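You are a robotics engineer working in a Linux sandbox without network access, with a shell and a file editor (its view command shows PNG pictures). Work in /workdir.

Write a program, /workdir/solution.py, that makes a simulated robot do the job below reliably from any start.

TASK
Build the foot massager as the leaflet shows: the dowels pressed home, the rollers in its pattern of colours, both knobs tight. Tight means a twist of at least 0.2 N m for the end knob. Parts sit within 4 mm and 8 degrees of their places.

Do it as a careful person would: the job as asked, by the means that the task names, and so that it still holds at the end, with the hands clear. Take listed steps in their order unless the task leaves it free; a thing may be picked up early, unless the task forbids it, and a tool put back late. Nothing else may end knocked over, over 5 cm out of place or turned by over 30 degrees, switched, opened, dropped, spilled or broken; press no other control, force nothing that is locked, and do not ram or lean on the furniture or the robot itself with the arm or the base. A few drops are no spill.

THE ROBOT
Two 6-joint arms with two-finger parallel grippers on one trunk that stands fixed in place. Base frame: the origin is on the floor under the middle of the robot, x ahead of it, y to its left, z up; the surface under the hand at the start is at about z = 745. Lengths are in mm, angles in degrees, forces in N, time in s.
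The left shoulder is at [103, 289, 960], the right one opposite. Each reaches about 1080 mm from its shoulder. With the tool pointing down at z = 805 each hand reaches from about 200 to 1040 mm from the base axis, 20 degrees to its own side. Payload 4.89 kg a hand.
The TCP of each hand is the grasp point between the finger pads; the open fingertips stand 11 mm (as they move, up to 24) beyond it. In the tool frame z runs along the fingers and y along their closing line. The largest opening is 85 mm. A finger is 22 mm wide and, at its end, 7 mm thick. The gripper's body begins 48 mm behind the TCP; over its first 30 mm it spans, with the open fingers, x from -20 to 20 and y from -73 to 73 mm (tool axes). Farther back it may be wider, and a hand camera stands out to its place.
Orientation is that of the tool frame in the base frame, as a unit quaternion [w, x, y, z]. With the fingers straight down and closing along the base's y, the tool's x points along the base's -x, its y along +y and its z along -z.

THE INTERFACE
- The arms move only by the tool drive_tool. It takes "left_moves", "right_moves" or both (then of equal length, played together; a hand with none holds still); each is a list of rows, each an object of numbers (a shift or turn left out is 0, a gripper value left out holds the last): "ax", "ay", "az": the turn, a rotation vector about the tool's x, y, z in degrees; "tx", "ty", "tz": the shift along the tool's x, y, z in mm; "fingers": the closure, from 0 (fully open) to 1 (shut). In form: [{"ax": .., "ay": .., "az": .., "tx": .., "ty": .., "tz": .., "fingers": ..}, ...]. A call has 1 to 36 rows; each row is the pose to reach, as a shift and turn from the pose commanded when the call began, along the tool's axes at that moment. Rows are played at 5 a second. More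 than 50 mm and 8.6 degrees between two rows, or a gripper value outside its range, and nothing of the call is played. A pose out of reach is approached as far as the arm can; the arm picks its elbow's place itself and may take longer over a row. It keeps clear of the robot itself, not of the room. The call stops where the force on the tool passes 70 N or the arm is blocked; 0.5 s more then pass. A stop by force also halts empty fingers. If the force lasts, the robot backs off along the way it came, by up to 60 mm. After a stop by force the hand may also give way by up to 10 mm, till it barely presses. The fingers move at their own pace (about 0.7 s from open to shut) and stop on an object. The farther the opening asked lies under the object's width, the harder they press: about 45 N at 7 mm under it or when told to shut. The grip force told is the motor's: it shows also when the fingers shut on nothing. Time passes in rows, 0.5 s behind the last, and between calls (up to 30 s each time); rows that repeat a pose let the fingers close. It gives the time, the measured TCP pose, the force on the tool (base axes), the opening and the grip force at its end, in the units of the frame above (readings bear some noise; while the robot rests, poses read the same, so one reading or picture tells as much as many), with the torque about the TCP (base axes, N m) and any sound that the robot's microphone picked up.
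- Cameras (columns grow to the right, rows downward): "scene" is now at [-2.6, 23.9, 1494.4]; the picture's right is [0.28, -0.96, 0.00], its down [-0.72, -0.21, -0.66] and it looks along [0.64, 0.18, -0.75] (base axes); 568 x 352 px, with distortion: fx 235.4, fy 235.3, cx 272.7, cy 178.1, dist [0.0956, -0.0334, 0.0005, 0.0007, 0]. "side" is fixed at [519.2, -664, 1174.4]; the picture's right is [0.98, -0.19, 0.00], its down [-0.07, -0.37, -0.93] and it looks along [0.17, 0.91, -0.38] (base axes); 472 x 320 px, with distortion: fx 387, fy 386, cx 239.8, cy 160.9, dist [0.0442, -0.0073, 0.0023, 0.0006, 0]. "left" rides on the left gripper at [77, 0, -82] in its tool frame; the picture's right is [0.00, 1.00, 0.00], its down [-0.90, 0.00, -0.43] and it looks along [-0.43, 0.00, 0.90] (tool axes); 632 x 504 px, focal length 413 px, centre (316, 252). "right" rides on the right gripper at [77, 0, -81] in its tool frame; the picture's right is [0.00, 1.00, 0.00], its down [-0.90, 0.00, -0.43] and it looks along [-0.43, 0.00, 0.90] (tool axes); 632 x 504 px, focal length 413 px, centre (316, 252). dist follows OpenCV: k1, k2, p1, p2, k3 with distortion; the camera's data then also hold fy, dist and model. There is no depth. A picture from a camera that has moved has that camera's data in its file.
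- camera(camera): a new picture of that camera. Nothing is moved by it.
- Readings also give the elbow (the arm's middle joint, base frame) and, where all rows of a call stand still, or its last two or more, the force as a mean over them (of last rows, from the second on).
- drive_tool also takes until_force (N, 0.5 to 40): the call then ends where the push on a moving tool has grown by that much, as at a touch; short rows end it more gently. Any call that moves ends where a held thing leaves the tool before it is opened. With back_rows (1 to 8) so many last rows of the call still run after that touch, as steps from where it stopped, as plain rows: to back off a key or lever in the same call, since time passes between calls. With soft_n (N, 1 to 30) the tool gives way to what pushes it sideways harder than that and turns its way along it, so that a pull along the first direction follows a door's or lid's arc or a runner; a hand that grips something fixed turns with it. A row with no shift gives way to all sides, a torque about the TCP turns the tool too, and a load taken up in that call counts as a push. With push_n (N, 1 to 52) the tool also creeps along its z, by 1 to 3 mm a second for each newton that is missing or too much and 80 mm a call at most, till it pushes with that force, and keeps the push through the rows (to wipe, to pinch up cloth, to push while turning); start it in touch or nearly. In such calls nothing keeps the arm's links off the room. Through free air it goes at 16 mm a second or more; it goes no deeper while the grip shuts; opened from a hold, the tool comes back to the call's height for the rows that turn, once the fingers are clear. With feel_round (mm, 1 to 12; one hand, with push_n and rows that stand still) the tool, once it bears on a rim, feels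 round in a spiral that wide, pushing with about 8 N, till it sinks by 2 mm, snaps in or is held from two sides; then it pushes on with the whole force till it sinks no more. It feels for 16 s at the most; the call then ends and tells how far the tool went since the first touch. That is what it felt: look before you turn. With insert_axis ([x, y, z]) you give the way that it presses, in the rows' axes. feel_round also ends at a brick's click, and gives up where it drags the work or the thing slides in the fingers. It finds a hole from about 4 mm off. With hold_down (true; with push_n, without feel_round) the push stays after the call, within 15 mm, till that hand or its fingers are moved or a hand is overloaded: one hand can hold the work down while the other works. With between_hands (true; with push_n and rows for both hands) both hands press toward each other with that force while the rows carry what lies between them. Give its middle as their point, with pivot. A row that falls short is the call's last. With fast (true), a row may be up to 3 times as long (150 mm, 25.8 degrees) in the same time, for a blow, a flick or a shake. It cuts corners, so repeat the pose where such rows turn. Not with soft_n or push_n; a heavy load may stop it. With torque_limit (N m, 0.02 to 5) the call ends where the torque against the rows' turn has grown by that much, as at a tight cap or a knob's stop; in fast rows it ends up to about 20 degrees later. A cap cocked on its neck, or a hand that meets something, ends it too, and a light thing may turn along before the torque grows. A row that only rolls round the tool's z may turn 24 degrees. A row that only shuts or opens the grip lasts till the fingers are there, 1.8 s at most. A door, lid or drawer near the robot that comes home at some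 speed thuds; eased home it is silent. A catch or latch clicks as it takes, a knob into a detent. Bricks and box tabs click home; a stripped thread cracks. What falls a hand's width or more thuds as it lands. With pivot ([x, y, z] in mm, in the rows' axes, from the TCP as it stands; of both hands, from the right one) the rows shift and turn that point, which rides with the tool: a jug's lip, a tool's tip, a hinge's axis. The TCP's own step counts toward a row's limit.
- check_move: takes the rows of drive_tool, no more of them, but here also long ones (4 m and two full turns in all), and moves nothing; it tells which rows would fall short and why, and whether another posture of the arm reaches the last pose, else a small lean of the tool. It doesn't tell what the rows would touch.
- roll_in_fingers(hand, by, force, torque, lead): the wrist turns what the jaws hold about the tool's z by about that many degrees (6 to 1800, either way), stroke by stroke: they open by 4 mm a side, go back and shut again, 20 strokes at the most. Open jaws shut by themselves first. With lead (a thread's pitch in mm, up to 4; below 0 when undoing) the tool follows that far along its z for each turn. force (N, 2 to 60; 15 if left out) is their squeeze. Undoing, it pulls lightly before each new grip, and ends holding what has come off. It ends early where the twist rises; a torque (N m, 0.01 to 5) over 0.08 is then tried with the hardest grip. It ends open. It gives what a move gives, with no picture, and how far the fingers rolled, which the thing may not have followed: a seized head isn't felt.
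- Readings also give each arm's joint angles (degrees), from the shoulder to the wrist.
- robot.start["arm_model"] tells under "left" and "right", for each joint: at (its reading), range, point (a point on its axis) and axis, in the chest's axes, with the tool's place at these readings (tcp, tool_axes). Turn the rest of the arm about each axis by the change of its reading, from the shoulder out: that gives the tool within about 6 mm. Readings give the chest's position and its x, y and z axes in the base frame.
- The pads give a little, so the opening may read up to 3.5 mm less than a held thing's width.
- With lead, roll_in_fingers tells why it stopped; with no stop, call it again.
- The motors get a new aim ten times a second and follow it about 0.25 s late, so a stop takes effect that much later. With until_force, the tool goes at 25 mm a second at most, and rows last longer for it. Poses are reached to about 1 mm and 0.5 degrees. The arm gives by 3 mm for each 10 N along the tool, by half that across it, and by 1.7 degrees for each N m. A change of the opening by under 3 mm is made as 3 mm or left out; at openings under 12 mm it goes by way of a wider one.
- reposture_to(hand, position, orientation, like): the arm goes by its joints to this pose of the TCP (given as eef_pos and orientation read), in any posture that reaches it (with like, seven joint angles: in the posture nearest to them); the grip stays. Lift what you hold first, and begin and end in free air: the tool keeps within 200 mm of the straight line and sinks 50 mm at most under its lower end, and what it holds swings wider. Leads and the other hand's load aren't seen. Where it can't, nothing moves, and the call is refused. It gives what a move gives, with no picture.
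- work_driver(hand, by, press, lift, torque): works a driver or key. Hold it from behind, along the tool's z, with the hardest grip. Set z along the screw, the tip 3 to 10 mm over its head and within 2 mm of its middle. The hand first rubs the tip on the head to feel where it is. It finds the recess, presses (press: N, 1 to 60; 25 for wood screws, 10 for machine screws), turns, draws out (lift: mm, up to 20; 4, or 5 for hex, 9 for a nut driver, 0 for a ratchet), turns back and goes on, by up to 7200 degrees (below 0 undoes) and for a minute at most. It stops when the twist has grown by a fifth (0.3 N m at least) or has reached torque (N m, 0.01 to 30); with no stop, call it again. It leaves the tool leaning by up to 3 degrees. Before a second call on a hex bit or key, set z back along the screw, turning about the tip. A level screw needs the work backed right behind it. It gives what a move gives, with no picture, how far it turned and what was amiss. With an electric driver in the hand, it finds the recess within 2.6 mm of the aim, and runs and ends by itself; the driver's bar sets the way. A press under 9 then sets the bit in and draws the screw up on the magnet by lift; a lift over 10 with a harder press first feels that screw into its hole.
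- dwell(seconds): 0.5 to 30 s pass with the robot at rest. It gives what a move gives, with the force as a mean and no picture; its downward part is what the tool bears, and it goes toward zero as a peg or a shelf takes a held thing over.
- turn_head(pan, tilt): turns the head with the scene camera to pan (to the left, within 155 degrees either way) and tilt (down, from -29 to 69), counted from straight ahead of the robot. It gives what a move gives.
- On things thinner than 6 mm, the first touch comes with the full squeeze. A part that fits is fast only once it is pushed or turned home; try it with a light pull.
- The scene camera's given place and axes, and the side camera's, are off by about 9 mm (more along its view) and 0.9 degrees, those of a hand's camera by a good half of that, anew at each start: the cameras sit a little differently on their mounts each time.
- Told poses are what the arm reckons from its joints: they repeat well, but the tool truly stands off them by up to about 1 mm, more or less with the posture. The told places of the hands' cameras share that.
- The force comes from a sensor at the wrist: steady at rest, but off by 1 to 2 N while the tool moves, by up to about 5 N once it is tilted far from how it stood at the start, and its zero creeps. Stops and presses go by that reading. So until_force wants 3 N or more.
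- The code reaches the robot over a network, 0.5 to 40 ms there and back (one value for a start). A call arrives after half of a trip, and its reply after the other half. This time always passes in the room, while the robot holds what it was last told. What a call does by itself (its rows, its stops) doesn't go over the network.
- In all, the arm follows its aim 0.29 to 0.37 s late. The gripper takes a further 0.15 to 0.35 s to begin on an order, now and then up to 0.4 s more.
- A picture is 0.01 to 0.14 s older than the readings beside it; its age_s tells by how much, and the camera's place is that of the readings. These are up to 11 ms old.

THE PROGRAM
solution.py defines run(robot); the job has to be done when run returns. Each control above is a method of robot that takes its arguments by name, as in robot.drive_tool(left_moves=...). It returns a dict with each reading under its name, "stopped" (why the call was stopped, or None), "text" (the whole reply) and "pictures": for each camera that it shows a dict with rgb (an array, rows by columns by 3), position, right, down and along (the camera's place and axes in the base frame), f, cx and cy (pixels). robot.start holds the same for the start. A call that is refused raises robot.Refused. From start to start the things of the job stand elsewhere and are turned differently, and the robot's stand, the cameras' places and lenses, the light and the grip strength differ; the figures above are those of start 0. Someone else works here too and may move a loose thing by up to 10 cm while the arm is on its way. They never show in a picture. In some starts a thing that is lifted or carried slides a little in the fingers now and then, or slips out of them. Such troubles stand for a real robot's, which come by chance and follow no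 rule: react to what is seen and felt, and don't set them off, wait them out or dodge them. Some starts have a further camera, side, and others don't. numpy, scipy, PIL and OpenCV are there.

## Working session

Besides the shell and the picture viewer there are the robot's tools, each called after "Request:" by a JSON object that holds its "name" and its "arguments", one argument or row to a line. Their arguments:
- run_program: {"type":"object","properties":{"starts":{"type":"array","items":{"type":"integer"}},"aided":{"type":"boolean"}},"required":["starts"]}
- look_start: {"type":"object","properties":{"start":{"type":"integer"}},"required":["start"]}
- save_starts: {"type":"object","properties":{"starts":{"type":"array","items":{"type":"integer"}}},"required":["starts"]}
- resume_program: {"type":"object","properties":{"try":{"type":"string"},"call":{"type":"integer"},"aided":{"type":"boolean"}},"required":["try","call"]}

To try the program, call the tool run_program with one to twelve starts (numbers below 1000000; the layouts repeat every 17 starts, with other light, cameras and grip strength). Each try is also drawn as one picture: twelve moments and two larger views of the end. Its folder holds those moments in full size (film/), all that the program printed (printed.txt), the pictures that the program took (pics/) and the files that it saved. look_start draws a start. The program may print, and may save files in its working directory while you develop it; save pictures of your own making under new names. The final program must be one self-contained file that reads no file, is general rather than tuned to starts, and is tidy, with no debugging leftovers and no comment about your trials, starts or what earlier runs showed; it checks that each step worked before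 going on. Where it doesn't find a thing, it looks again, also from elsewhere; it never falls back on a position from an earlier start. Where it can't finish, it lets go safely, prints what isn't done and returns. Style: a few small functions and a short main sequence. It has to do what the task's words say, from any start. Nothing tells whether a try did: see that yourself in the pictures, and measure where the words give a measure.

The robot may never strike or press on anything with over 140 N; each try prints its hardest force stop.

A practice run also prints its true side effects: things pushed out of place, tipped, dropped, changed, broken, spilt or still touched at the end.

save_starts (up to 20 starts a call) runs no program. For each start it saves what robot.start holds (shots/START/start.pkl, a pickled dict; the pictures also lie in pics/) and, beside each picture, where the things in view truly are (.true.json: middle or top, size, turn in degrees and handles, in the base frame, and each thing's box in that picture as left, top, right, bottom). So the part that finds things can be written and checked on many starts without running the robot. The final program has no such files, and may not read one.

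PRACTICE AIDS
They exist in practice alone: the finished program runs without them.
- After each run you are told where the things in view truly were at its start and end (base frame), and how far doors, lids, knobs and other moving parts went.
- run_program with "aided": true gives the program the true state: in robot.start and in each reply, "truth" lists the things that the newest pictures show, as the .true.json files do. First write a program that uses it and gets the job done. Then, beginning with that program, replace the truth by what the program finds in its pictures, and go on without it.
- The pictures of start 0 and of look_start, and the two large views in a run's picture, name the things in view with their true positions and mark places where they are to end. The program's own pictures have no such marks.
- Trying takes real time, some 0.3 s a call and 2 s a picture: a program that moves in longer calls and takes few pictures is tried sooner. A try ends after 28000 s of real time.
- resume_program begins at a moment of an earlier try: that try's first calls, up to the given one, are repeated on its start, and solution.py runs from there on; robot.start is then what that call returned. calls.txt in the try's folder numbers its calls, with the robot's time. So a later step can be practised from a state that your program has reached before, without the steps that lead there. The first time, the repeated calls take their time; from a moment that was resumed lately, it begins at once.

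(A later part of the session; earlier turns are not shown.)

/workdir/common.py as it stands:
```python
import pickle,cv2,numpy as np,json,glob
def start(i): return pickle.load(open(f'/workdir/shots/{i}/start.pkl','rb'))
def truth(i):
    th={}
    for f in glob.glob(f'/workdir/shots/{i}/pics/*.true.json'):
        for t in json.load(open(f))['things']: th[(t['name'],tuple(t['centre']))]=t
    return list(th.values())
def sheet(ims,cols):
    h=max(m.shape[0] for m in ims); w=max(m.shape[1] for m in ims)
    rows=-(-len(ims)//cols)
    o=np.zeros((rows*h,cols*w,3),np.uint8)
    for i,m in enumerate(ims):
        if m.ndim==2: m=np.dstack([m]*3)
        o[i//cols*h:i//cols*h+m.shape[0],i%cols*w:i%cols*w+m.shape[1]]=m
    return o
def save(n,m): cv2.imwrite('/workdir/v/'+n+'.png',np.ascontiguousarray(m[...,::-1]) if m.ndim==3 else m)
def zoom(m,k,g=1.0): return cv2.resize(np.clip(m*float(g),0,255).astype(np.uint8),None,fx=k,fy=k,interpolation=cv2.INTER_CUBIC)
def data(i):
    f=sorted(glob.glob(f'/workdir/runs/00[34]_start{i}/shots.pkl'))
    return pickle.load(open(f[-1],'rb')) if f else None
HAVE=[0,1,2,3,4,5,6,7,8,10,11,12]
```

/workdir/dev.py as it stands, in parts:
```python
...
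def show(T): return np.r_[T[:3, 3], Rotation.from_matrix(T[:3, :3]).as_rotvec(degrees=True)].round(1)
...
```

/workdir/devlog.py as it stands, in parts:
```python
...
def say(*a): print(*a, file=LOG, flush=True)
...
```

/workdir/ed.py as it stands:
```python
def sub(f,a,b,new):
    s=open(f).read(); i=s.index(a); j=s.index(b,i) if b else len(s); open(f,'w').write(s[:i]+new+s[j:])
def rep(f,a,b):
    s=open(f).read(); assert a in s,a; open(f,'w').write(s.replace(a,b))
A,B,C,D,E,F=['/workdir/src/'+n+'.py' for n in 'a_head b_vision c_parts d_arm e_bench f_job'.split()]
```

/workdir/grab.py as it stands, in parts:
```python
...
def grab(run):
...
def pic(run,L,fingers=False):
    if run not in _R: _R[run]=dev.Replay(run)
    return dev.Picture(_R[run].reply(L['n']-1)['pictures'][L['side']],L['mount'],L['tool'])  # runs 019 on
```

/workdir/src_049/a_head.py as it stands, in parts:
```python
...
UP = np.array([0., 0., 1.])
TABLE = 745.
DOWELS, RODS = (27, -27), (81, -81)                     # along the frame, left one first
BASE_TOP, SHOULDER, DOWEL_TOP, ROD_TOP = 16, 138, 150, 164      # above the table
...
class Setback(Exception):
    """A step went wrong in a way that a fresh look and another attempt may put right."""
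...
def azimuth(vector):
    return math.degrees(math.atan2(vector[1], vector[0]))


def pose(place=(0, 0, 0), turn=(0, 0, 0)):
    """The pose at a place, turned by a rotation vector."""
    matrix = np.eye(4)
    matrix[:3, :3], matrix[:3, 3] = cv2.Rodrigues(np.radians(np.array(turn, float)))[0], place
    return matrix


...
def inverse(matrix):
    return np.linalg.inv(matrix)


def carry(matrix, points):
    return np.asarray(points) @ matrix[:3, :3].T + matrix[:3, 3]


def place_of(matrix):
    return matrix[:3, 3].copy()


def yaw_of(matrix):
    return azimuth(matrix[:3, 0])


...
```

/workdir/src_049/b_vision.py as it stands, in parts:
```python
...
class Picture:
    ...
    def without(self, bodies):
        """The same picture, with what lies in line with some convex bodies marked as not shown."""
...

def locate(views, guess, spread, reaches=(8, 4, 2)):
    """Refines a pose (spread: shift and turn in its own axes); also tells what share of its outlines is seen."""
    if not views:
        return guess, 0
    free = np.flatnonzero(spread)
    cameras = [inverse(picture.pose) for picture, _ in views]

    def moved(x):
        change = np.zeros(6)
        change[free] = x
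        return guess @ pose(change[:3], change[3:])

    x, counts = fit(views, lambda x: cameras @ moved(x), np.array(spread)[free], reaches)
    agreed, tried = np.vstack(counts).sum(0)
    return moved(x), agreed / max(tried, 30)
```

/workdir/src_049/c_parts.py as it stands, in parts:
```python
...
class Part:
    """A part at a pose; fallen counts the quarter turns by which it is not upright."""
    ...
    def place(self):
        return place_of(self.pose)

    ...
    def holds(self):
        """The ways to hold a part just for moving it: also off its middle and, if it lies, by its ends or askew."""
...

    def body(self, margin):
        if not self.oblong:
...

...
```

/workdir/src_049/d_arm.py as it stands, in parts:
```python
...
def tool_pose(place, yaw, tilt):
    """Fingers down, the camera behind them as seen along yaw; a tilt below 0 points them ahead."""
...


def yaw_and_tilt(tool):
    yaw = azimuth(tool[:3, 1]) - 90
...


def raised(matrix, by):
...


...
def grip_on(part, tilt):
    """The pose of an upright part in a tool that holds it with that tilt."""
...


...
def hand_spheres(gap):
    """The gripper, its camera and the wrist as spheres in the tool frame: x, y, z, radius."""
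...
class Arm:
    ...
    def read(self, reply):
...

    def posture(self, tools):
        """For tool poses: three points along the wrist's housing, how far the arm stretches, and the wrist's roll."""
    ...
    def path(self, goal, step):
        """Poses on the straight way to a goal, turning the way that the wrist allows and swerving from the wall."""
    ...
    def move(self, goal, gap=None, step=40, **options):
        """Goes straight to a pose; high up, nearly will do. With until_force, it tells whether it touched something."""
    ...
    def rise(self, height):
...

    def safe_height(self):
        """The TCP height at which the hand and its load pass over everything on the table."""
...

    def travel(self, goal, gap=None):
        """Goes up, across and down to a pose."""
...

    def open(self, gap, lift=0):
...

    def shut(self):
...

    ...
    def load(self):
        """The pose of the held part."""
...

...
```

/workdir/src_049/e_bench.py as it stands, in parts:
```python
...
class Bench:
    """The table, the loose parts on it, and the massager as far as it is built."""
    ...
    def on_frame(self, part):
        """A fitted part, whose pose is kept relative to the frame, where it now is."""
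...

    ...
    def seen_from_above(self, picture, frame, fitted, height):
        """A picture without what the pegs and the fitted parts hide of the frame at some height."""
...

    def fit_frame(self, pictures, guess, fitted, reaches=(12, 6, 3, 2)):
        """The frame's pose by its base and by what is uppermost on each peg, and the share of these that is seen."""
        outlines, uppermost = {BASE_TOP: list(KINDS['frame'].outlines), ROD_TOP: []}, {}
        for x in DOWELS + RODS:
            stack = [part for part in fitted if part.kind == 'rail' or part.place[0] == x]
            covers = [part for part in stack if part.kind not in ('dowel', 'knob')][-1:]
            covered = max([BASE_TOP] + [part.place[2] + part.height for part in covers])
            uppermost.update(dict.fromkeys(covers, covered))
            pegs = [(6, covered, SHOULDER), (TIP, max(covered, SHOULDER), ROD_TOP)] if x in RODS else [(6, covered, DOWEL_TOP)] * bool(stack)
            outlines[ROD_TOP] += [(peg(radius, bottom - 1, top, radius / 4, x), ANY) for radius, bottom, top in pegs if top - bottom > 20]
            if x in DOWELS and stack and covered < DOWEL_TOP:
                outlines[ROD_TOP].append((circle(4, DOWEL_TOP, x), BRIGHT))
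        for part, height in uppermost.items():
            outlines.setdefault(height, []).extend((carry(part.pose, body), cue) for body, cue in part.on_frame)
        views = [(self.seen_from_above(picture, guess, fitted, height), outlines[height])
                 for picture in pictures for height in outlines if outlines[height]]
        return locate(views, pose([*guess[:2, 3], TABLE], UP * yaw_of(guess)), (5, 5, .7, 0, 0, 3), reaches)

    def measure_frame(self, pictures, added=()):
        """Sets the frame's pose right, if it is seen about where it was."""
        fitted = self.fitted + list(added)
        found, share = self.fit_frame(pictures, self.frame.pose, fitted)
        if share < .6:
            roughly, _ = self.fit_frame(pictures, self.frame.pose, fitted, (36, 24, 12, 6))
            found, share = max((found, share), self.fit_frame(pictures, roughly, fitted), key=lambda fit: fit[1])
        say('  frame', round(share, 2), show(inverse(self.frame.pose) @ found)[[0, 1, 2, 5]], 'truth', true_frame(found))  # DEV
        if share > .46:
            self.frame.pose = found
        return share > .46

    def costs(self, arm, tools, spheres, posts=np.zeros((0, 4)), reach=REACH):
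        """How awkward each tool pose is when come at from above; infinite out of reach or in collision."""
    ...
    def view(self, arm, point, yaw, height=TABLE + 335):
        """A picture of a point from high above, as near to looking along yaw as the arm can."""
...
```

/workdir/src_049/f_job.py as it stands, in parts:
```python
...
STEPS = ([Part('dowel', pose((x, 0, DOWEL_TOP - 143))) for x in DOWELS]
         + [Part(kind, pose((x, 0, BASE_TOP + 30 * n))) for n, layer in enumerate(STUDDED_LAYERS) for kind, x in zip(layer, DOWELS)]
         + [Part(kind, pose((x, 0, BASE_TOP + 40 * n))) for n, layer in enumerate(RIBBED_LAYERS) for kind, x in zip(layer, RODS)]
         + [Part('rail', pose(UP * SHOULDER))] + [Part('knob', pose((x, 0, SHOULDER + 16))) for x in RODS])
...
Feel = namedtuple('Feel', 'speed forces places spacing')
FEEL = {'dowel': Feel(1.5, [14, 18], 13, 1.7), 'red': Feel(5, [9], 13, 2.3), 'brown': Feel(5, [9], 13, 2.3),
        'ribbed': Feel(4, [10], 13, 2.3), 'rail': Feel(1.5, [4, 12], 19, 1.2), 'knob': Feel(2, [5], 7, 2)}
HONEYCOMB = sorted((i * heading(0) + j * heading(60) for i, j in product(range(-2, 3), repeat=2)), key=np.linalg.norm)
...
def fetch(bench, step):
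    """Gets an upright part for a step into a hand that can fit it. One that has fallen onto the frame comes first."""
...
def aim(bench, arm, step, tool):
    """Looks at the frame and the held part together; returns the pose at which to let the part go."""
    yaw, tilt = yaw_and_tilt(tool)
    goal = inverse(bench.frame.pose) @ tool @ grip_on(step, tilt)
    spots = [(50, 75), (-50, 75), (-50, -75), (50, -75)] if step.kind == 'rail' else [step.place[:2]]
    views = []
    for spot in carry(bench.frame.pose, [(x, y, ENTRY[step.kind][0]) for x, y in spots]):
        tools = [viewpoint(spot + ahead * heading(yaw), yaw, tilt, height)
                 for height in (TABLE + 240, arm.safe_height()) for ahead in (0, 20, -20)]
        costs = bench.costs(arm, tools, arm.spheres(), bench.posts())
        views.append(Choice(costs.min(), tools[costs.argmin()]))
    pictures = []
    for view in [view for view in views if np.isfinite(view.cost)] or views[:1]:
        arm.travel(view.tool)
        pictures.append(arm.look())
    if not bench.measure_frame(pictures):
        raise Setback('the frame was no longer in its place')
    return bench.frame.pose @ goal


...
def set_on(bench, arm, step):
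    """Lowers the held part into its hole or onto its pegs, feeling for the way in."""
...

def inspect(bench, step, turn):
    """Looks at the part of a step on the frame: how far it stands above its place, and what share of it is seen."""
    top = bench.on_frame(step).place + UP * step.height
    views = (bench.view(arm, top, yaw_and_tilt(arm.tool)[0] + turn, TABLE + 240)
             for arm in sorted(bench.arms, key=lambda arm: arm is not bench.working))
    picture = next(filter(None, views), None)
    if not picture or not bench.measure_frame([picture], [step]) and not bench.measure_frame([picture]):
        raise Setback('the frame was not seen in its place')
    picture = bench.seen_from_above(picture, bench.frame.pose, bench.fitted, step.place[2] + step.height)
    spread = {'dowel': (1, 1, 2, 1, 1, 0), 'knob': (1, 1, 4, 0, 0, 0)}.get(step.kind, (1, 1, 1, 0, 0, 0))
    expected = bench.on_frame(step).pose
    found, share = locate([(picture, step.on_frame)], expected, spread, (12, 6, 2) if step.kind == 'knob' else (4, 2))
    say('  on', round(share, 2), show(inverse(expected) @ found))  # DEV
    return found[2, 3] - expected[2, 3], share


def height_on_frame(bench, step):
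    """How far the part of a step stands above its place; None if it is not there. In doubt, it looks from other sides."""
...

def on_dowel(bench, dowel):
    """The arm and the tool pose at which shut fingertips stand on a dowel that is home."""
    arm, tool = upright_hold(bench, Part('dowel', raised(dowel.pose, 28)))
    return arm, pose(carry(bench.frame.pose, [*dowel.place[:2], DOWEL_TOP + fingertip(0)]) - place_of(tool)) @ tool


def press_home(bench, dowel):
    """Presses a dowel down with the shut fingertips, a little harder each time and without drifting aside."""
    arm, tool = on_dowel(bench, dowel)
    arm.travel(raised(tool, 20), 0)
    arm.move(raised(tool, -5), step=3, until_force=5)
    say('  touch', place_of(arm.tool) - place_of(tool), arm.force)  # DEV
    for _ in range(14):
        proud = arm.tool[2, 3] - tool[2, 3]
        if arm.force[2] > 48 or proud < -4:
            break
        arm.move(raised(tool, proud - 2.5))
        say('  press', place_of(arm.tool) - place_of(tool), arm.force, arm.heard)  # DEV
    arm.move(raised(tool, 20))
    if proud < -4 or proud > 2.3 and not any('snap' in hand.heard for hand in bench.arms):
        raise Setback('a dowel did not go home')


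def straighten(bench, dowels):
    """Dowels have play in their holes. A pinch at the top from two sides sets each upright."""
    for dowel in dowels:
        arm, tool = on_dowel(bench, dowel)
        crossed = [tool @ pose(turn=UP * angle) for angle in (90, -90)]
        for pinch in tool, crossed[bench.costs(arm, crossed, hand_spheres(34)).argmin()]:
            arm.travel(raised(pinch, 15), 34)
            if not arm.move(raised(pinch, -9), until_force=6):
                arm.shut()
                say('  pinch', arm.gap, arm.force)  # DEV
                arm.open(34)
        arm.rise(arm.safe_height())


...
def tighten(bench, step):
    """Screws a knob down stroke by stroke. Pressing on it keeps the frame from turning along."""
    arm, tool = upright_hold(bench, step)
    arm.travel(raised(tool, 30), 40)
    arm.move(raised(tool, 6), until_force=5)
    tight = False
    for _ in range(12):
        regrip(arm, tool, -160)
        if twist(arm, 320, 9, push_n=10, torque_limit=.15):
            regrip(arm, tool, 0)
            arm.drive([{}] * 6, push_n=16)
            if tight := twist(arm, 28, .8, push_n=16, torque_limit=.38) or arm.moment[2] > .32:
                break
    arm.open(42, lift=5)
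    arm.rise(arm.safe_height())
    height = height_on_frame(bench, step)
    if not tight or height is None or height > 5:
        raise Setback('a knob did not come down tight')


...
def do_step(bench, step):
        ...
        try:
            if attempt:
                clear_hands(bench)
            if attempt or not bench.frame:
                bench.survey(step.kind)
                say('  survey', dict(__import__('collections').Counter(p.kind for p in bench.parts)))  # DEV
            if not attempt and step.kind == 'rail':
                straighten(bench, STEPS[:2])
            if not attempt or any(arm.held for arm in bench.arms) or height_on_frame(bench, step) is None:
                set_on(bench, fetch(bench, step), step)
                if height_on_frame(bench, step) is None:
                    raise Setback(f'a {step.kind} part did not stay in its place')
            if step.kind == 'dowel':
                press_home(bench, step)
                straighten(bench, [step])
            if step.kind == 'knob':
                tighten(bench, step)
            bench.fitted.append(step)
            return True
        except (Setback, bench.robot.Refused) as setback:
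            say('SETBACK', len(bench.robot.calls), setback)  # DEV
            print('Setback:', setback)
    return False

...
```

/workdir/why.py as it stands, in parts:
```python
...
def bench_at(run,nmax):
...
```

View /workdir/v/a.png

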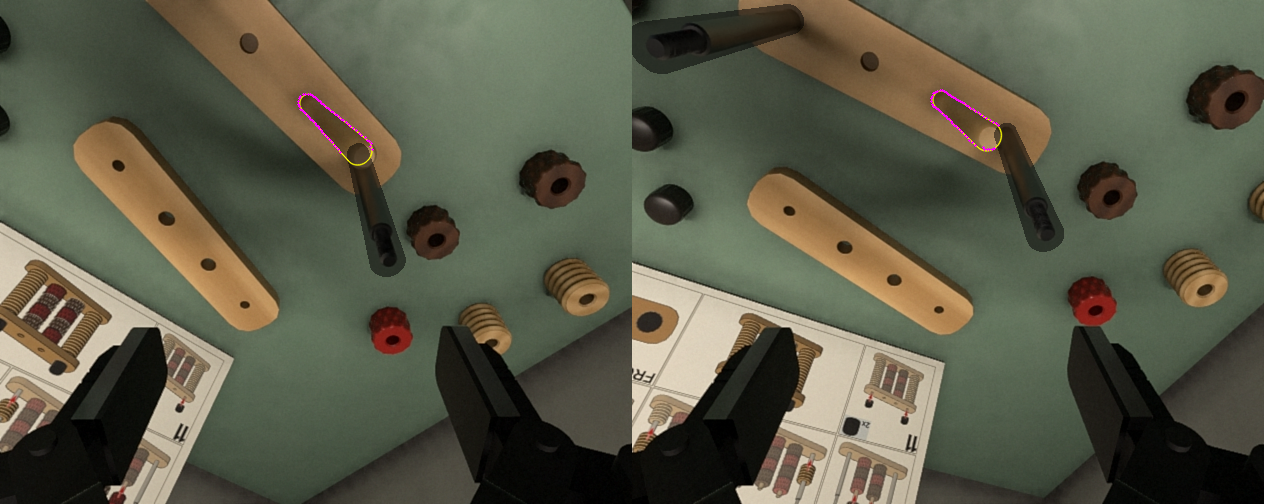

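```bash
cd /workdir && cat > t96.py <<'E'
import glob,re
for f in sorted(glob.glob('runs/0[2-4][0-9]_*/log.txt')):
    if f<'runs/028': continue
    s=open(f).read().split('STEP ')
    for st in s:
        if not st.startswith('dowel'): continue
        st=st.split('SETBACK')[0]
        tr=re.findall(r'try (\w+) .*? z ([\d.]+) \[(.*?)\]',st); on=re.findall(r'  on ([\d.]+)',st); g=re.findall(r'gauge ([-\d.]+)',st)
        tc=re.findall(r'touch \[(.*?)\]',st)
        print(f[5:-8],g,[(t[0][0],t[1],t[2].split()[-1]) for t in tr[-2:]],len(tr),on[:1],tc and tc[0].split()[-1])
E
python3 t96.py | tr -d "'" | cut -c1-130
```

```text
028_start39 [-0.0] [(T, 9.6, 10.7), (F, 5.5, 13.2)] 2 [0.91] 0.34
028_start39 [0.1] [(T, 10.2, 0.9), (T, 10.1, 15.)] 2 [0.92] 5.86
028_start40 [-0.7] [(T, 11.1, 10.2), (F, 8.6, 14.4)] 2 [0.95] 0.99
028_start40 [-0.2] [(T, 9.2, 9.7), (F, 5.7, 12.8)] 3 [0.66] 0.62
028_start41 [0.0] [(T, 9.5, 8.), (F, 5.4, 10.2)] 2 [0.92] 0.45
028_start41 [-0.2] [(T, 11.0, 8.3), (F, 7.1, 12.9)] 2 [0.82] 0.21
028_start42 [-0.5] [(T, 10.8, 11.9), (F, 8.0, 17.3)] 2 [0.98] 1.71
028_start42 [-0.1] [(T, 12.9, -0.4), (T, 11.0, 10.1)] 4 [0.84] 5.87
028_start44 [0.2] [(T, 9.5, 10.), (F, 7.0, 14.3)] 2 [0.84] 1.03
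028_start44 [0.7] [(T, 9.4, 11.5), (F, 5.5, 13.1)] 2 [0.92] 0.97
028_start45 [-0.7] [(T, 11.1, 12.6), (F, 7.1, 16.5)] 2 [0.97] 0.82
028_start45 [-1.1] [(T, 9.0, 10.9), (T, 9.2, 20.6)] 2 [0.99] 4.13
028_start47 [-0.7] [(T, 10.7, 10.3), (F, 7.3, 13.7)] 2 [0.84] 0.41
028_start47 [-0.8] [(T, 11.5, 10.8), (T, 9.6, 19.5)] 2 [0.87] 4.7
028_start48 [-0.1] [(T, 10.9, 10.7), (F, 7.4, 16.5)] 2 [0.95] 1.62
028_start48 [-0.2] [(T, 9.8, 11.), (F, 5.7, 12.1)] 2 [0.88] 1.1
028_start49 [0.8] [(T, 9.8, 12.7), (F, 5.5, 16.1)] 2 [0.94] 2.28
028_start49 [1.1] [(T, 9.0, 11.9), (T, 8.9, 20.4)] 2 [0.96] 6.61
028_start52 [] [] 0 [] []
031_start41 [0.2] [(T, 9.8, 6.9), (F, 5.9, 10.6)] 2 [0.93] 0.76
031_start41 [-0.1] [(T, 10.6, 7.9), (F, 6.5, 13.7)] 2 [0.92] 0.33
031_start44 [0.1] [(T, 9.1, 10.2), (T, 9.0, 18.)] 2 [0.81] 3.89
031_start44 [0.7] [(T, 9.8, 10.4), (F, 5.5, 13.5)] 2 [0.92] 1.71
031_start45 [-0.9] [(T, 10.8, 1.2), (T, 10.7, 13.2)] 2 [0.99] 4.98
031_start45 [-0.5] [(T, 9.0, 10.7), (T, 9.2, 19.5)] 2 [0.97] 4.71
031_start47 [0.1] [(T, 10.1, 12.1), (F, 5.4, 12.4)] 2 [0.93] 0.48
031_start47 [-0.6] [(T, 11.3, 12.2), (T, 10.9, 21.7)] 2 [0.94] 5.12
031_start48 [-0.5] [(T, 11.3, 12.8), (F, 7.0, 15.7)] 2 [0.91] 0.4
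031_start48 [-0.2] [(T, 9.7, 9.6), (T, 9.6, 20.6)] 2 [0.86] 5.08
031_start52 [-1.0] [(T, 9.4, 10.), (F, 6.1, 11.4)] 2 [0.86] -0.81
031_start52 [-0.4] [(T, 9.6, 10.7), (T, 9.5, 20.4)] 2 [0.85] 4.65
039_start100 [0.1] [(T, 10.3, 10.5), (F, 6.9, 14.1)] 2 [0.93] 0.73
039_start100 [0.1] [(T, 10.5, 12.1), (T, 8.9, 21.)] 2 [0.96] 4.26
039_start101 [] [] 0 [] []
039_start102 [] [] 0 [] []
039_start102 [] [] 0 [] []
039_start103 [] [] 0 [] []
039_start103 [] [] 0 [] []
047_start104 [-0.8] [(T, 10.9, 10.3), (T, 10.7, 17.6)] 2 [0.94] 4.31
047_start104 [-0.3] [(T, 11.0, 12.6), (F, 5.7, 14.7)] 3 [0.5] []
047_start105 [-0.6] [(T, 11.5, 12.8), (T, 10.2, 20.7)] 2 [0.96] 5.1
047_start105 [-0.3] [(T, 10.0, 10.9), (F, 6.5, 13.7)] 2 [0.93] 1.55
047_start203 [] [] 0 [] []
047_start203 [-0.6] [(T, 10.0, 12.), (F, 7.4, 16.8)] 2 [0.89] 0.76
047_start220 [-0.3] [(T, 10.7, 1.5), (T, 10.8, 12.6)] 2 [0.84] 5.12
047_start220 [0.2] [(T, 9.3, 12.2), (T, 9.2, 21.6)] 2 [0.87] 4.11
048_start204 [-0.1] [(T, 11.1, 11.2), (T, 10.5, 23.)] 2 [0.82] 5.07
048_start204 [-0.1] [(T, 10.9, 11.4), (T, 8.2, 17.4)] 2 [0.95] 1.74
048_start205 [0.1] [(T, 9.5, 10.5), (F, 5.8, 13.4)] 2 [0.83] -0.58
048_start205 [-0.1] [(T, 10.9, 2.4), (T, 10.9, 16.8)] 2 [0.75] 5.48
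048_start206 [-0.2] [(T, 10.3, 8.8), (F, 6.8, 11.8)] 2 [0.96] 0.52
048_start206 [0.1] [(T, 14.0, 0.9), (T, 14.1, 1.4)] 4 [0.59] 4.14
048_start207 [0.3] [(T, 10.6, 10.1), (F, 6.9, 14.5)] 2 [1.0] 0.84
048_start207 [0.6] [(T, 9.7, 9.4), (F, 7.1, 14.4)] 2 [0.98] 2.21
048_start208 [-0.9] [(T, 11.6, 10.), (F, 7.0, 13.5)] 2 [0.96] -0.01
048_start208 [-0.6] [(T, 10.5, 10.2), (F, 7.3, 14.3)] 2 [0.88] 0.6
048_start209 [0.1] [(T, 9.2, 11.3), (F, 6.7, 15.9)] 2 [0.95] 1.02
048_start209 [0.2] [(T, 8.8, 9.6), (T, 8.7, 17.7)] 2 [0.9] 4.05
048_start210 [0.8] [(T, 10.1, 10.5), (T, 8.1, 16.7)] 2 [0.92] 3.04
048_start210 [-0.4] [(T, 10.7, 11.9), (F, 6.8, 16.4)] 2 [0.97] 0.28
048_start211 [0.5] [(T, 10.2, 10.5), (F, 5.5, 13.3)] 2 [0.92] 0.38
048_start211 [0.3] [(T, 10.4, 10.5), (T, 7.7, 15.9)] 2 [0.97] 3.01
049_start212 [0.7] [(T, 9.3, 9.4), (F, 6.9, 16.1)] 2 [0.99] 2.43
049_start212 [0.7] [(T, 10.3, -3.4), (T, 10.3, 6.)] 2 [0.97] 6.78
049_start213 [-0.4] [(T, 12.7, -3.3), (T, 12.7, 11.8)] 2 [0.2] []
049_start213 [] [] 0 [] []
049_start214 [0.6] [(T, 9.4, 11.6), (F, 6.5, 15.4)] 2 [0.89] 1.86
049_start214 [1.2] [(T, 9.4, 12.1), (T, 7.5, 19.)] 2 [0.93] 4.42
049_start215 [-0.5] [(T, 10.1, 10.9), (F, 6.3, 14.8)] 2 [0.89] -0.27
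049_start215 [-0.2] [(T, 9.3, 10.6), (F, 6.1, 14.4)] 2 [0.94] 0.43
049_start216 [1.2] [(T, 8.8, 6.6), (F, 5.0, 10.9)] 2 [0.69] 1.5
049_start216 [-0.2] [(T, 9.3, 7.9), (T, 9.2, 17.2)] 7 [1.0] 5.05
049_start217 [-0.8] [(T, 11.3, 12.4), (F, 7.2, 15.1)] 2 [0.94] 0.26
049_start217 [-0.8] [(T, 12.7, -3.4), (T, 12.5, 9.2)] 4 [0.21] []
049_start218 [] [] 0 [] []
049_start218 [] [] 0 [] []
049_start219 [-0.1] [(T, 11.1, 11.), (F, 6.5, 13.5)] 2 [0.88] 1.16
049_start219 [0.9] [(T, 10.3, 10.3), (F, 6.0, 12.9)] 2 [0.98] 1.54
049_start237 [0.3] [(T, 10.3, 14.), (T, 7.7, 21.)] 2 [0.77] 1.56
049_start237 [0.2] [(T, 9.0, 10.7), (F, 6.5, 16.6)] 2 [0.81] 1.12
```

```bash
cd /workdir && cat > solution.py <<'E'
def run(robot):
    for i in range(6):
        o = robot.drive_tool(right_moves=[{'tx': .25, 'tz': 2.}] * 2)
        print(o['right_eef_pos'], o['right_force'], o['right_moment'], o.get('heard'), o['stopped'])
E
```

```text
(no output)
```

Request:
{"name": "resume_program", "arguments": {
  "try": "049_start217",
  "call": 119
}}

```text
start 217: the program ran to its end; ended at 190 s after 6 calls; force stops 0; side effects: fm dowel1 is still touched; picture: runs/050_start217/film.png
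truly, at the start (base frame, mm): massager frame middle [713.0, 173.0, 827.0], turned -89.0 degrees; ribbed roller middle [795.0, 165.0, 765.0], turned -146.0 degrees; ribbed roller middle [808.0, 546.0, 765.0], turned 25.0 degrees; ribbed roller middle [571.0, -127.0, 765.0], turned 27.0 degrees; brown studded roller middle [751.0, 450.0, 760.0], turned 3.0 degrees; red studded roller middle [582.0, 233.0, 760.0], turned -76.0 degrees; brown studded roller middle [677.0, -9.0, 760.0], turned -75.0 degrees; red studded roller middle [599.0, -53.0, 760.0], turned -62.0 degrees; red studded roller middle [738.0, 9.0, 760.0], turned -5.0 degrees; brown studded roller middle [638.0, 51.0, 760.0], turned -89.0 degrees; red studded roller middle [921.0, 196.0, 760.0], turned 158.0 degrees; brown studded roller middle [611.0, 314.0, 760.0], turned 101.0 degrees; ribbed roller middle [696.0, 357.0, 765.0], turned -142.0 degrees; ribbed roller middle [735.0, -82.0, 765.0], turned -157.0 degrees; ribbed roller middle [565.0, 25.0, 765.0], turned 15.0 degrees; side rail middle [877.0, 386.0, 753.0], turned 76.0 degrees
truly, at the end (base frame, mm): massager frame middle [713.0, 172.0, 827.0], turned -89.0 degrees; ribbed roller middle [795.0, 165.0, 765.0], turned -146.0 degrees; ribbed roller middle [808.0, 546.0, 765.0], turned 25.0 degrees; ribbed roller middle [571.0, -127.0, 765.0], turned 27.0 degrees; brown studded roller middle [751.0, 450.0, 760.0], turned 3.0 degrees; red studded roller middle [582.0, 233.0, 760.0], turned -76.0 degrees; brown studded roller middle [677.0, -9.0, 760.0], turned -75.0 degrees; red studded roller middle [599.0, -53.0, 760.0], turned -62.0 degrees; red studded roller middle [738.0, 9.0, 760.0], turned -5.0 degrees; brown studded roller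 middle [638.0, 51.0, 760.0], turned -89.0 degrees; red studded roller middle [921.0, 196.0, 760.0], turned 158.0 degrees; brown studded roller middle [611.0, 314.0, 760.0], turned 101.0 degrees; ribbed roller middle [696.0, 357.0, 765.0], turned -142.0 degrees; ribbed roller middle [735.0, -82.0, 765.0], turned -157.0 degrees; ribbed roller middle [565.0, 25.0, 765.0], turned 15.0 degrees; side rail middle [877.0, 386.0, 753.0], turned 76.0 degrees
[714.7, 145.0, 890.5] [-0.5, -0.4, 10.5] [-0.11, 0.21, 0.0] None None
[714.9, 144.7, 890.5] [-1.4, -0.4, 13.7] [0.0, 0.25, 0.01] None None
[715.0, 145.1, 890.4] [-1.9, -1.3, 16.7] [-0.08, 0.29, 0.01] None None
[715.3, 145.3, 890.2] [-2.1, -1.5, 19.9] [-0.08, 0.27, 0.02] None None
[715.4, 145.4, 887.3] [-2.8, -0.1, 18.0] [0.18, 0.16, 0.0] None None
[715.0, 145.6, 885.3] [-1.4, 0.6, 17.1] [0.08, 0.23, -0.01] snap None
```

```bash
cd /workdir && python3 - <<'E'
from ed import *
sub(F,'def inspect(bench, step, turn):','def on_dowel(','''def fit_on_frame(bench, step, picture):
    """The pose of a step's part on the frame, and what share of it is seen. A dowel may lean, a knob stand high."""
    expected = bench.on_frame(step).pose
    if step.kind == 'dowel':
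        views = [(bench.seen_from_above(picture, bench.frame.pose, bench.fitted, BASE_TOP), step.on_frame)]
        found, share = max((locate(views, expected @ pose(turn=5 * lean), (1, 1, 2, 2, 2, 0), (12, 6, 2))
                            for lean in HONEYCOMB[:19]), key=share_of)
        return found, share - .1
    views = [(bench.seen_from_above(picture, bench.frame.pose, bench.fitted, step.place[2] + step.height), step.on_frame)]
    if step.kind == 'knob':
        return locate(views, expected, (1, 1, 4, 0, 0, 0), (12, 6, 2))
    return locate(views, expected, (1, 1, 1, 0, 0, 0), (4, 2))


def inspect(bench, step):
    """How far the top of a step's part is from its place; None if it is not there. In doubt, it looks from other sides."""
    top = UP * step.height
    for turn in 0, 60, -120:
        views = (bench.view(arm, bench.on_frame(step).place + top, yaw_and_tilt(arm.tool)[0] + turn, TABLE + 240)
                 for arm in sorted(bench.arms, key=lambda arm: arm is not bench.working))
        picture = next(filter(None, views), None)
        if not picture or not bench.measure_frame([picture], [step]) and not bench.measure_frame([picture]):
            raise Setback('the frame was not seen in its place')
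        found, share = fit_on_frame(bench, step, picture)
        say('  on', round(share, 2), carry(found - bench.on_frame(step).pose, top))  # DEV
        if share > .52:
            return carry(found - bench.on_frame(step).pose, top)
        if share < .36:
            break
    return None


''')
rep(F,'''def press_home(bench, dowel):
''','''def either_way_round(bench, arm, tool):
    """A pose for a pinch from above, or the same turned half round if that suits the arm better."""
    tools = [tool, tool @ pose(turn=UP * 180)]
    return tools[bench.costs(arm, tools, hand_spheres(34)).argmin()]


def set_upright(bench, dowel, lean):
    """Takes a dowel that leans in the mouth of its hole by its top, across the lean, and sets it in."""
    arm, tool = on_dowel(bench, dowel)
    tool = raised(either_way_round(bench, arm, tool_pose(place_of(tool), azimuth(lean), 0)), -10)
    arm.travel(raised(pose(lean) @ tool, 30), 34)
    if not arm.move(pose(lean) @ tool, until_force=6):
        arm.shut()
        say('  upright', arm.gap, arm.force)  # DEV
        arm.move(tool, step=4, until_force=15)
        say('  upright', place_of(arm.tool) - place_of(tool), arm.force)  # DEV
        arm.move(raised(tool, -8), step=1.5, until_force=15)
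        say('  upright', place_of(arm.tool) - place_of(tool), arm.force)  # DEV
        arm.open(34)
    arm.rise(arm.safe_height())


def press_home(bench, dowel):
''')
rep(F,'''        crossed = [tool @ pose(turn=UP * angle) for angle in (90, -90)]
        for pinch in tool, crossed[bench.costs(arm, crossed, hand_spheres(34)).argmin()]:
''','''        for pinch in tool, either_way_round(bench, arm, tool @ pose(turn=UP * 90)):
''')
rep(F,'''    height = height_on_frame(bench, step)
    if not tight or height is None or height > 5:
''','''    offset = inspect(bench, step)
    if not tight or offset is None or offset[2] > 5:
''')
rep(F,'''            if not attempt or any(arm.held for arm in bench.arms) or height_on_frame(bench, step) is None:
                set_on(bench, fetch(bench, step), step)
                if height_on_frame(bench, step) is None:
                    raise Setback(f'a {step.kind} part did not stay in its place')
            if step.kind == 'dowel':
                press_home(bench, step)
                straighten(bench, [step])
''','''            if not attempt or any(arm.held for arm in bench.arms) or (offset := inspect(bench, step)) is None:
                set_on(bench, fetch(bench, step), step)
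                if (offset := inspect(bench, step)) is None:
                    raise Setback(f'a {step.kind} part did not stay in its place')
            if step.kind == 'dowel':
                if np.linalg.norm(offset[:2]) > 7:
                    set_upright(bench, step, offset)
                press_home(bench, step)
                straighten(bench, [step])
''')
rep(F,"Feel(1.5, [14, 18], 13, 1.7)","Feel(1.5, [14, 18, 10], 13, 1.7)")
rep(B,'''def locate(views''','''def share_of(found):
    return found[1]


def locate(views''')
E
grep -n "key=lambda fit: fit\[1\]" src/*.py; sleep 400; cat o1.txt
```

```text
src/c_parts.py:319:    mount = remount(pictures, max((by_fingers(steady, mount @ pose(guess)) for guess in guesses), key=lambda fit: fit[1])[0])
src/d_arm.py:198:                           key=lambda fit: fit[1])
src/e_bench.py:62:            found, share = max((found, share), self.fit_frame(pictures, roughly, fitted), key=lambda fit: fit[1])
src/e_bench.py:176:        found, share, frame = max(fits, key=lambda fit: fit[1], default=(None, 0, None))
Setback: a dowel part did not stay in its place
Setback: a ribbed part slipped out of the fingers
Setback: a ribbed part slipped out of the fingers
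047_start104 520 4 rods [-0.6  1.1  0.9] [0.1 0.3 0.2] dowels rel [ 0.5 -0.4 -0.6] 0.68 [ 0.6  0.1 -0.4] 0.72
Setback: the fingers missed a brown part
047_start105 450 4 rods [1.3 0.6 0.8] [ 1.4 -0.4 -0.9] dowels rel [ 0.3 -1.   0.9] 0.68 [-1.6 -0.3  1.4] 0.68
Setback: the left arm did not get where it should: None
047_start203 408 4 rods [-1.  -0.6 -0.8] [-0.5  1.6 -0.9] dowels rel [ 0.3 -1.2 -0.2] 0.76 [ 0.3 -1.2  0.1] 0.66
047_start220 412 4 rods [-1.2 -2.9 -1.1] [ 1.4  3.7 -0. ] dowels rel [-0.3 -0.9 -1. ] 0.71 [-0.6 -2.6 -1.7] 0.64
048_start204 433 4 rods [-0.7 -2.6 -0.5] [-0.2 -0.1 -0.1] dowels rel [ 0.7  0.8 -0.8] 0.78 [ 1.  0. -1.] 0.70
048_start205 422 4 rods [ 0.7 -0.8 -0.2] [ 0.5 -1.2 -0.6] dowels rel [-0.9  0.5  0.1] 0.66 [-1.3  1.3  0.8] 0.73
Setback: the fingers missed a red part
Setback: a red part slipped out of the fingers
048_start206 517 4 rods [-1.1 -0.7  0.3] [5.6 2.5 0.3] dowels rel [-0.9 -0.4 -2.2] 0.70 [-3.6 -1.  -1.9] 0.73
Setback: the fingers missed a knob
048_start209 447 4 rods [ 0.2  0.6 -0.4] [-3.6  5.1 -0.3] dowels rel [ 1.7 -2.3 -0.6] 0.73 [ 2.7 -3.2 -0.5] 0.70
048_start210 434 4 rods [ 0.8 -1.4 -0.4] [0.6 0.5 1.1] dowels rel [-0.5  0.2 -0.1] 0.69 [-0.1  0.1 -0.9] 0.75
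049_start212 448 4 rods [ 1.  -0.1  0.8] [ 1.8  1.4 -0. ] dowels rel [-0.9 -0.1 -0.3] 0.71 [-1.  -1.4 -0.2] 0.73
```

```bash
cd /workdir && sed -i 's/key=lambda fit: fit\[1\]/key=share_of/' src/*.py && awk '/STEP rail/,/STEP knob/' runs/049_start219/log.txt | cut -c1-120 | awk 'NR<36 || NR>150' | grep -v "grip rail" | head -90; for f in runs/04[789]_*/log.txt; do echo $f $(awk '/STEP rail/,/STEP knob/' $f | grep " try" | sed 's/.* z \([0-9.]*\) .* \(.*\)\]/\1:\2/' | head -14); done
```

```text
STEP rail [  0.   0. 138.] call 483 t 821.6
  pinch 12.0 [1.  0.5 0.3]
  pinch 12.0 [ 1.1 -0.1 -0.4]
  pinch 12.0 [ 0.5  0.5 -0.4]
  pinch 12.0 [0.8 1.3 0.2]
 cost 52.0
 pick rail 0 [921.69 164.22 745.  ] left [-90.  -0.]
  seen 0.96 [0.61 0.07 0.  ]
  gap 54.0 [ 0.3  0.2 -0.4  0.  -0.2 -0.2]
  frame 0.58 [ 1.2 -0.2  0.5 -0. ] truth None
 put [-73.  -0.] at [745.42 151.44 883.9 ]
  try True [ 1.   0.7 25.   0.  -0.5 -0.1] z 163.9 [0.5 0.  0.5]
  try True [-0.  -0.3 11.3 -0.4  0.1 -0.1] z 150.2 [0.5 0.5 0.9]
  try True [ 0.7  0.  10.9  0.1 -0.4 -0.1] z 149.8 [0.  1.2 1.4]
  try True [ 0.2 -0.4 25.2 -0.4 -0.4 -0.1] z 164.1 [ 0.1  0.5 -0.3]
  try True [ 0.1  0.2 11.4 -0.1  0.1 -0.1] z 150.3 [0.8 0.5 0.4]
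  try True [ 0.1  0.3  9.2 -0.1 -0.3 -0.1] z 148.1 [ 0.5  0.7 -0.7]
  try True [-0.6  0.2 25.2 -0.2 -0.3 -0.5] z 164.1 [ 0.8  0.5 -1.6]
  try True [-0.5  0.3 24.4 -0.2 -0.4  0.1] z 163.3 [-0.3  1.2 -0.3]
  try True [ 0.2  0.3 25.2  0.3 -0.4  0.1] z 164.1 [0.5 0.5 0.3]
  try True [ 0.2  0.2 11.4  0.3  0.   0.1] z 150.3 [0.7 0.3 0.2]
  try True [ 0.7  0.1 10.  -0.1 -0.4  0. ] z 148.9 [0.  0.1 0.3]
  try True [-0.4 -0.3 25.3  0.  -0.2  0.1] z 164.2 [ 0.4  0.3 -0.7]
 put [-72.  -7.] at [745.32 153.05 883.41]
  try True [-0.3  0.  -0.4 -0.2 -0.2 -0. ] z 138.1 [ 0.3  0.  -0.1]
  try False [-0.1  0.1 -0.4 -0.2 -0.2 -0. ] z 138.1 [ 0.  -0.1  4.6]
  frame 1.0 [ 0.4  0.3 -0.6 -0.1] truth None
  on 1.0 [-0. -0. -0.  0.  0. -0.]
STEP knob [ 81.   0. 154.] call 929 t 1349.6
runs/047_start104/log.txt 137.7:1.2 137.7:4.3
runs/047_start105/log.txt 138.5:0.4 138.4:
runs/047_start203/log.txt 137.8:-0.7 136.8:4.5
runs/047_start220/log.txt 137.0:0.5 137.0:
runs/048_start204/log.txt 137.4:-0.1 137.4:3.6
runs/048_start205/log.txt 137.6:1.7 137.5:5.9
runs/048_start206/log.txt 137.6:-1.6 137.5:2.7
runs/048_start207/log.txt 137.3:0.6 137.3:4.7
runs/048_start208/log.txt 137.5:0.9
runs/048_start209/log.txt 161.7:-1.2 137.3:0.2 137.3:4.3
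runs/048_start210/log.txt 137.9:0.4
runs/048_start211/log.txt 137.4:-0.1 137.5:2.8
runs/049_start212/log.txt 163.3:-1.3 162.5: 163.4:0.2 137.9:-0.4 137.7:3.3
runs/049_start213/log.txt 137.5:-0.2 137.5:4.8
runs/049_start214/log.txt 137.8:2.6 137.8:6.2
runs/049_start215/log.txt 137.4:-0.1 137.3:4.1
runs/049_start216/log.txt
runs/049_start217/log.txt
runs/049_start218/log.txt 137.7:0.6 137.7:4.4
runs/049_start219/log.txt 163.9:0.5 150.2:0.9 149.8:1.4 164.1:-0.3 150.3:0.4 148.1:-0.7 164.1:-1.6 163.3:-0.3 164.1:0.3 150.3:0.2 148.9:0.3 164.2:-0.7 164.8:-0.1 165.3:-0.4
runs/049_start237/log.txt 137.1:-0.5 137.1:2.6
```

```bash
cd /workdir && python3 - <<'E'
from ed import *
rep(E,"def fit_frame(self, pictures, guess, fitted, reaches=(12, 6, 3, 2)):","def fit_frame(self, pictures, guess, fitted, pegs=DOWELS + RODS, reaches=(12, 6, 3, 2)):")
rep(E,"by what is uppermost on each peg,","by what is uppermost on some pegs,")
rep(E,"        for x in DOWELS + RODS:\n","        for x in pegs:\n")
rep(E,"            pegs = [(6, covered, SHOULDER)","            bare = [(6, covered, SHOULDER)")
rep(E,"for radius, bottom, top in pegs if","for radius, bottom, top in bare if")
rep(E,"def measure_frame(self, pictures, added=()):","def measure_frame(self, pictures, added=(), pegs=DOWELS + RODS):")
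rep(E,"self.fit_frame(pictures, self.frame.pose, fitted)","self.fit_frame(pictures, self.frame.pose, fitted, pegs)")
rep(E,"self.frame.pose, fitted, (36, 24, 12, 6))","self.frame.pose, fitted, pegs, (36, 24, 12, 6))")
rep(E,"self.fit_frame(pictures, roughly, fitted)","self.fit_frame(pictures, roughly, fitted, pegs)")
E
cat > t97.py <<'E'
from grab import *
from dev import *
b=Bench.__new__(Bench)
for run in sys.argv[1:]:
    A=grab(run)
    Ls=[L for L in A if L['held']=='rail' and L['fn']=='aim'][:4]; Ls=[L for L in Ls if L['n']-Ls[0]['n']<14]
    P=[pic(run,L).without([carry(L['tool']@L['grip'],Part('rail',pose()).body(2))]) for L in Ls]; F=Ls[0]['frame']
    fa,sa=b.fit_frame(P,F,STEPS[:16]); fr,sr=b.fit_frame(P,F,STEPS[:16],RODS)
    d=lambda T:show(inverse(fr)@T)[[0,1,2,5]]
    V=[L for L in A if L['fn']=='view' and len(L['fitted']) in (14,15) and abs(L['tool'][2,3]-985)<10 and L['n']<Ls[0]['n']][-2:]
    o=[]
    for L in V:
        k=len(L['fitted'])+1
        for pegs in (DOWELS+RODS,RODS):
            f,s=b.fit_frame([pic(run,L)],L['frame'],STEPS[:k],pegs); o.append(f"{L['side'][0]} {d(f)} {s:.2f}")
    print(run,Ls[0]['side'],len(P),'all',d(fa),round(sa,2),'rigid',round(sr,2),'|',*o,flush=True)
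E
timeout 450 python3 t97.py 047_start104 047_start105 047_start203 047_start220 048_start204 048_start205 048_start206 048_start209 048_start210 049_start212 049_start219
```

```text
047_start104 left 4 all [ 0.2  0.1  0.3 -0.1] 0.63 rigid 0.66 | r [ 1.  -0.2  0.5  0. ] 0.71 r [ 0.9 -0.2  0.8  0. ] 0.65 l [ 0.3 -0.4 -0.2 -0.2] 0.64 l [ 0.2 -0.4 -0.5 -0.1] 0.82
047_start105 left 4 all [ 0.  -0.2 -0.   0. ] 0.55 rigid 0.65 | l [ 0.5  0.1  0.5 -0.1] 0.69 l [ 0.2  0.2  0.  -0. ] 0.86 l [-0.1  0.1 -0.8 -0.3] 0.74 l [-0.1  0.2 -0.8 -0.2] 0.86
047_start203 left 4 all [-0.1 -0.2 -0.   0. ] 0.71 rigid 0.69 | l [ 0.1 -0.6 -0.1 -0.1] 0.84 l [ 0.2 -0.6  0.  -0.1] 0.80 l [ 0.4 -0.1  0.4  0.7] 0.68 l [ 0.3 -0.7  0.3  0.2] 0.75
047_start220 left 4 all [ 0.3 -0.   0.4  0. ] 0.61 rigid 0.61 | l [ 0.1  0.1  0.7 -0.4] 0.83 l [ 0.2  0.1  1.  -0.4] 0.83 l [0.4 1.  1.5 0.7] 0.66 l [0.3 0.5 1.1 0.4] 0.72
048_start204 left 4 all [0.6 0.1 0.1 0.3] 0.62 rigid 0.7 | l [ 0.8  0.5 -0.6 -0.2] 0.85 l [ 0.7  0.5  0.3 -0.2] 0.88 l [0.6 1.2 0.8 1. ] 0.59 l [0.3 1.1 0.3 0.8] 0.72
048_start205 right 4 all [-0.6  0.1  0.6  0. ] 0.63 rigid 0.66 | r [-0.4 -0.1  0.9  0.2] 0.73 r [ 0.7  0.  -0.8  0.2] 0.86 r [-0.4  0.5 -0.1  0.1] 0.74 r [0.2 0.5 0.2 0. ] 0.75
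048_start206 left 4 all [1.  0.5 0.6 0.4] 0.6 rigid 0.59 | l [-1.5 -0.6 -1.1  0.1] 0.87 l [-1.5 -0.6  0.   0.1] 0.90 l [1.  0.7 1.3 0.6] 0.63 l [ 0.3  0.2  0.1 -0. ] 0.84
048_start209 left 4 all [ 0.2  0.5  0.1 -0.1] 0.61 rigid 0.6 | l [ 1.1  0.9 -0.4 -0.9] 0.74 l [ 0.6 -0.2  0.  -0.1] 0.77 r [-0.2  0.6  0.4  0.1] 0.74 r [-0.2  0.6  0.6  0. ] 0.79
048_start210 left 4 all [0.4 0.4 1.  0.2] 0.69 rigid 0.58 | l [ 0.3  0.3  0.1 -0.3] 0.81 l [ 0.4  0.2  0.1 -0.3] 0.88 l [-0.1  0.7 -0.8  0.9] 0.74 l [-0.2  0.3 -0.7  0.6] 0.84
049_start212 left 4 all [-0.2  0.1  0.1  0. ] 0.7 rigid 0.62 | l [ 1.5  0.5 -0.2 -0.1] 0.85 l [ 1.5  0.5 -0.7 -0.1] 0.88 r [-1.   0.  -1.4 -0.2] 0.83 r [-0.9 -0.1 -1.3 -0.2] 0.78
049_start219 left 4 all [-0.6  0.1 -0.4 -0. ] 0.56 rigid 0.58 | l [ 1.6 -0.6 -0.3  0. ] 0.77 l [ 1.6 -0.7 -0.4 -0. ] 0.75 r [-1.8  0.5 -0.8 -0.1] 0.81 r [-1.7  0.5 -0.8 -0.2] 0.86
```

```bash
cd /workdir && python3 - <<'E'
from ed import *
rep(F,'''    """Dowels have play in their holes. A pinch at the top from two sides sets each upright."""
''','''    """Dowels have play in their holes. A pinch at the top from two sides sets each upright, in line with the rods."""
    arm, _ = on_dowel(bench, dowels[0])
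    pictures = [bench.view(arm, bench.frame.place + UP * SHOULDER, yaw_of(bench.frame.pose) - 90 + turn, TABLE + 240)
                for turn in (-60, 0, 60)]
    if not bench.measure_frame([*filter(None, pictures)], pegs=RODS):
        raise Setback('the frame was not seen in its place')
''')
rep(F,"    if not bench.measure_frame(pictures):\n","    if not bench.measure_frame(pictures, pegs=RODS if step.kind == 'rail' else DOWELS + RODS):\n")
E
cat t68.py; grep -n "relay\|SETBACK\|strays" runs/049_start216/log.txt | cut -c1-160 | head -30
```

```text
from why import *
g,r,b=bench_at(sys.argv[1],int(sys.argv[2])); globals().update({k:v for k,v in g.items() if not k.startswith('__') and k!='print'})
part=[p for p in b.parts if p.kind==sys.argv[3]][0]
for arm in b.arms:
  for turn in (0,90,180,270):
    q=part.regarded(turn); out=[]
    for tilt in (-28,-14,-7,0,14,35):
        tool=q.pose@inverse(grip_on(q,tilt)); tools=tool[None]; sp=hand_spheres(q.width+14); posts=b.posts(ignoring=q)
        housing,stretch,roll=arm.posture(tools); centres,radii,wall=arm.bulk(tools,sp)
        aside = np.linalg.norm(centres[:, :, None, :2] - posts[:, :2], axis=-1) - posts[:, 2]
        apart = np.hypot(np.maximum(aside, 0), np.maximum(centres[..., 2:] - posts[:, 3], 0)) - radii[:, None]
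        out.append('%d: room %.0f str %.0f roll %.0f oth %.0f'%(tilt,apart.min(),stretch[0],roll[0],np.linalg.norm(housing - arm.base * (1, -1, 1), axis=-1).min()))
    print(arm.side,round(yaw_of(q.pose)),' | '.join(out))
print(r.start['arm_model'].keys())
114:SETBACK 241 the fingers missed a brown part
222:SETBACK 451 a ribbed part slipped out of the fingers
254:SETBACK 528 a ribbed part slipped out of the fingers
260: relay 0 39.0 0.0 inf inf
261:SETBACK 560 no ribbed part could be reached
267: relay 0 39.0 0.0 inf inf
268:SETBACK 598 no ribbed part could be reached
274: relay 0 39.0 0.0 inf inf
275:SETBACK 638 no ribbed part could be reached
281: relay 0 39.0 0.0 inf inf
282:SETBACK 677 no ribbed part could be reached
288: relay 0 39.0 0.0 inf inf
289:SETBACK 717 no ribbed part could be reached
295: relay 0 39.0 0.0 inf inf
296:SETBACK 757 no ribbed part could be reached
302: relay 0 39.0 0.0 inf inf
303:SETBACK 795 no ribbed part could be reached
309: relay 0 39.0 0.0 inf inf
310:SETBACK 835 no ribbed part could be reached
316: relay 0 39.0 0.0 inf inf
317:SETBACK 874 no ribbed part could be reached
```

```bash
cd /workdir && cat > t98.py <<'E'
from why import *
import os
f='/workdir/runs/049_start216/b560.pkl'
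if not os.path.exists(f):
    g,r,b=bench_at('049_start216',560)
    pickle.dump(dict(start=r.start,table=b.table,middle=b.middle,frame=b.frame.pose,parts=[(p.kind,p.pose,p.fallen) for p in b.parts],n=len(b.fitted),strangers=b.strangers),open(f,'wb'))
from dev import *
S=pickle.load(open(f,'rb'))
class R: start=S['start']
b=Bench(R); b.table[:]=S['table']; b.middle=S['middle']; b.frame=Part('frame',S['frame']); b.parts=[Part(*p) for p in S['parts']]; b.fitted=STEPS[:S['n']]; b.strangers=S['strangers']
part=[p for p in b.parts if p.kind=='ribbed' and p.fallen][0]
if __name__=='__main__':
  print(part.place,yaw_of(part.pose))
  posts=b.posts(ignoring=part)
  for arm in b.arms:
    for hold in part.holds():
      for tilt in (-35,-28,-21,35,42,50,57):
        for half in (0,180):
          tool=hold.pose@pose(turn=UP*half)@inverse(grip_on(hold,tilt)); sp=hand_spheres(hold.span+14)
          c=b.costs(arm,[tool],sp,posts,reach=815)[0]
          if np.isfinite(c): print(arm.side,round(yaw_of(hold.pose)+half),tilt,round(hold.span),hold.grip_along,round(c),arm.posture(tool)[1].round(),arm.posture(raised(tool,TABLE+240-tool[2,3]))[1].round(),arm.posture(tool)[2].round())
E
timeout 480 python3 t98.py
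```

```text
Traceback (most recent call last):
  File "/workdir/t98.py", line 8, in <module>
    S=pickle.load(open(f,'rb'))
_pickle.UnpicklingError: invalid load key, '\x0a'.
```

```bash
cd /workdir && sed -i "s/^f='/FN='/; s/exists(f)/exists(FN)/; s/open(f,/open(FN,/g" t98.py && timeout 480 python3 t98.py
```

```text
[1057.69 -203.19  745.  ] -32.889980869265
right 147 57 39 0.0 24 813.0 808.0 -150.0
right 147 50 39 12.0 32 804.0 807.0 -146.0
right 147 57 39 12.0 22 806.0 801.0 -150.0
right 147 35 39 17.6 26 813.0 832.0 -142.0
right 147 50 39 17.6 24 801.0 804.0 -146.0
right 147 57 39 17.6 21 803.0 797.0 -149.0
right -33 -35 39 -17.6 23 813.0 832.0 38.0
right -3 -28 54 0 24 807.0 829.0 8.0
right 12 -28 56 0 16 802.0 824.0 -7.0
right 27 -28 54 0 18 805.0 828.0 -23.0
right 237 35 40 12.0 29 811.0 833.0 125.0
right 57 -35 40 -12.0 28 811.0 833.0 -55.0
right 237 35 40 17.6 27 807.0 829.0 124.0
right 57 -35 40 -17.6 26 807.0 829.0 -56.0
```

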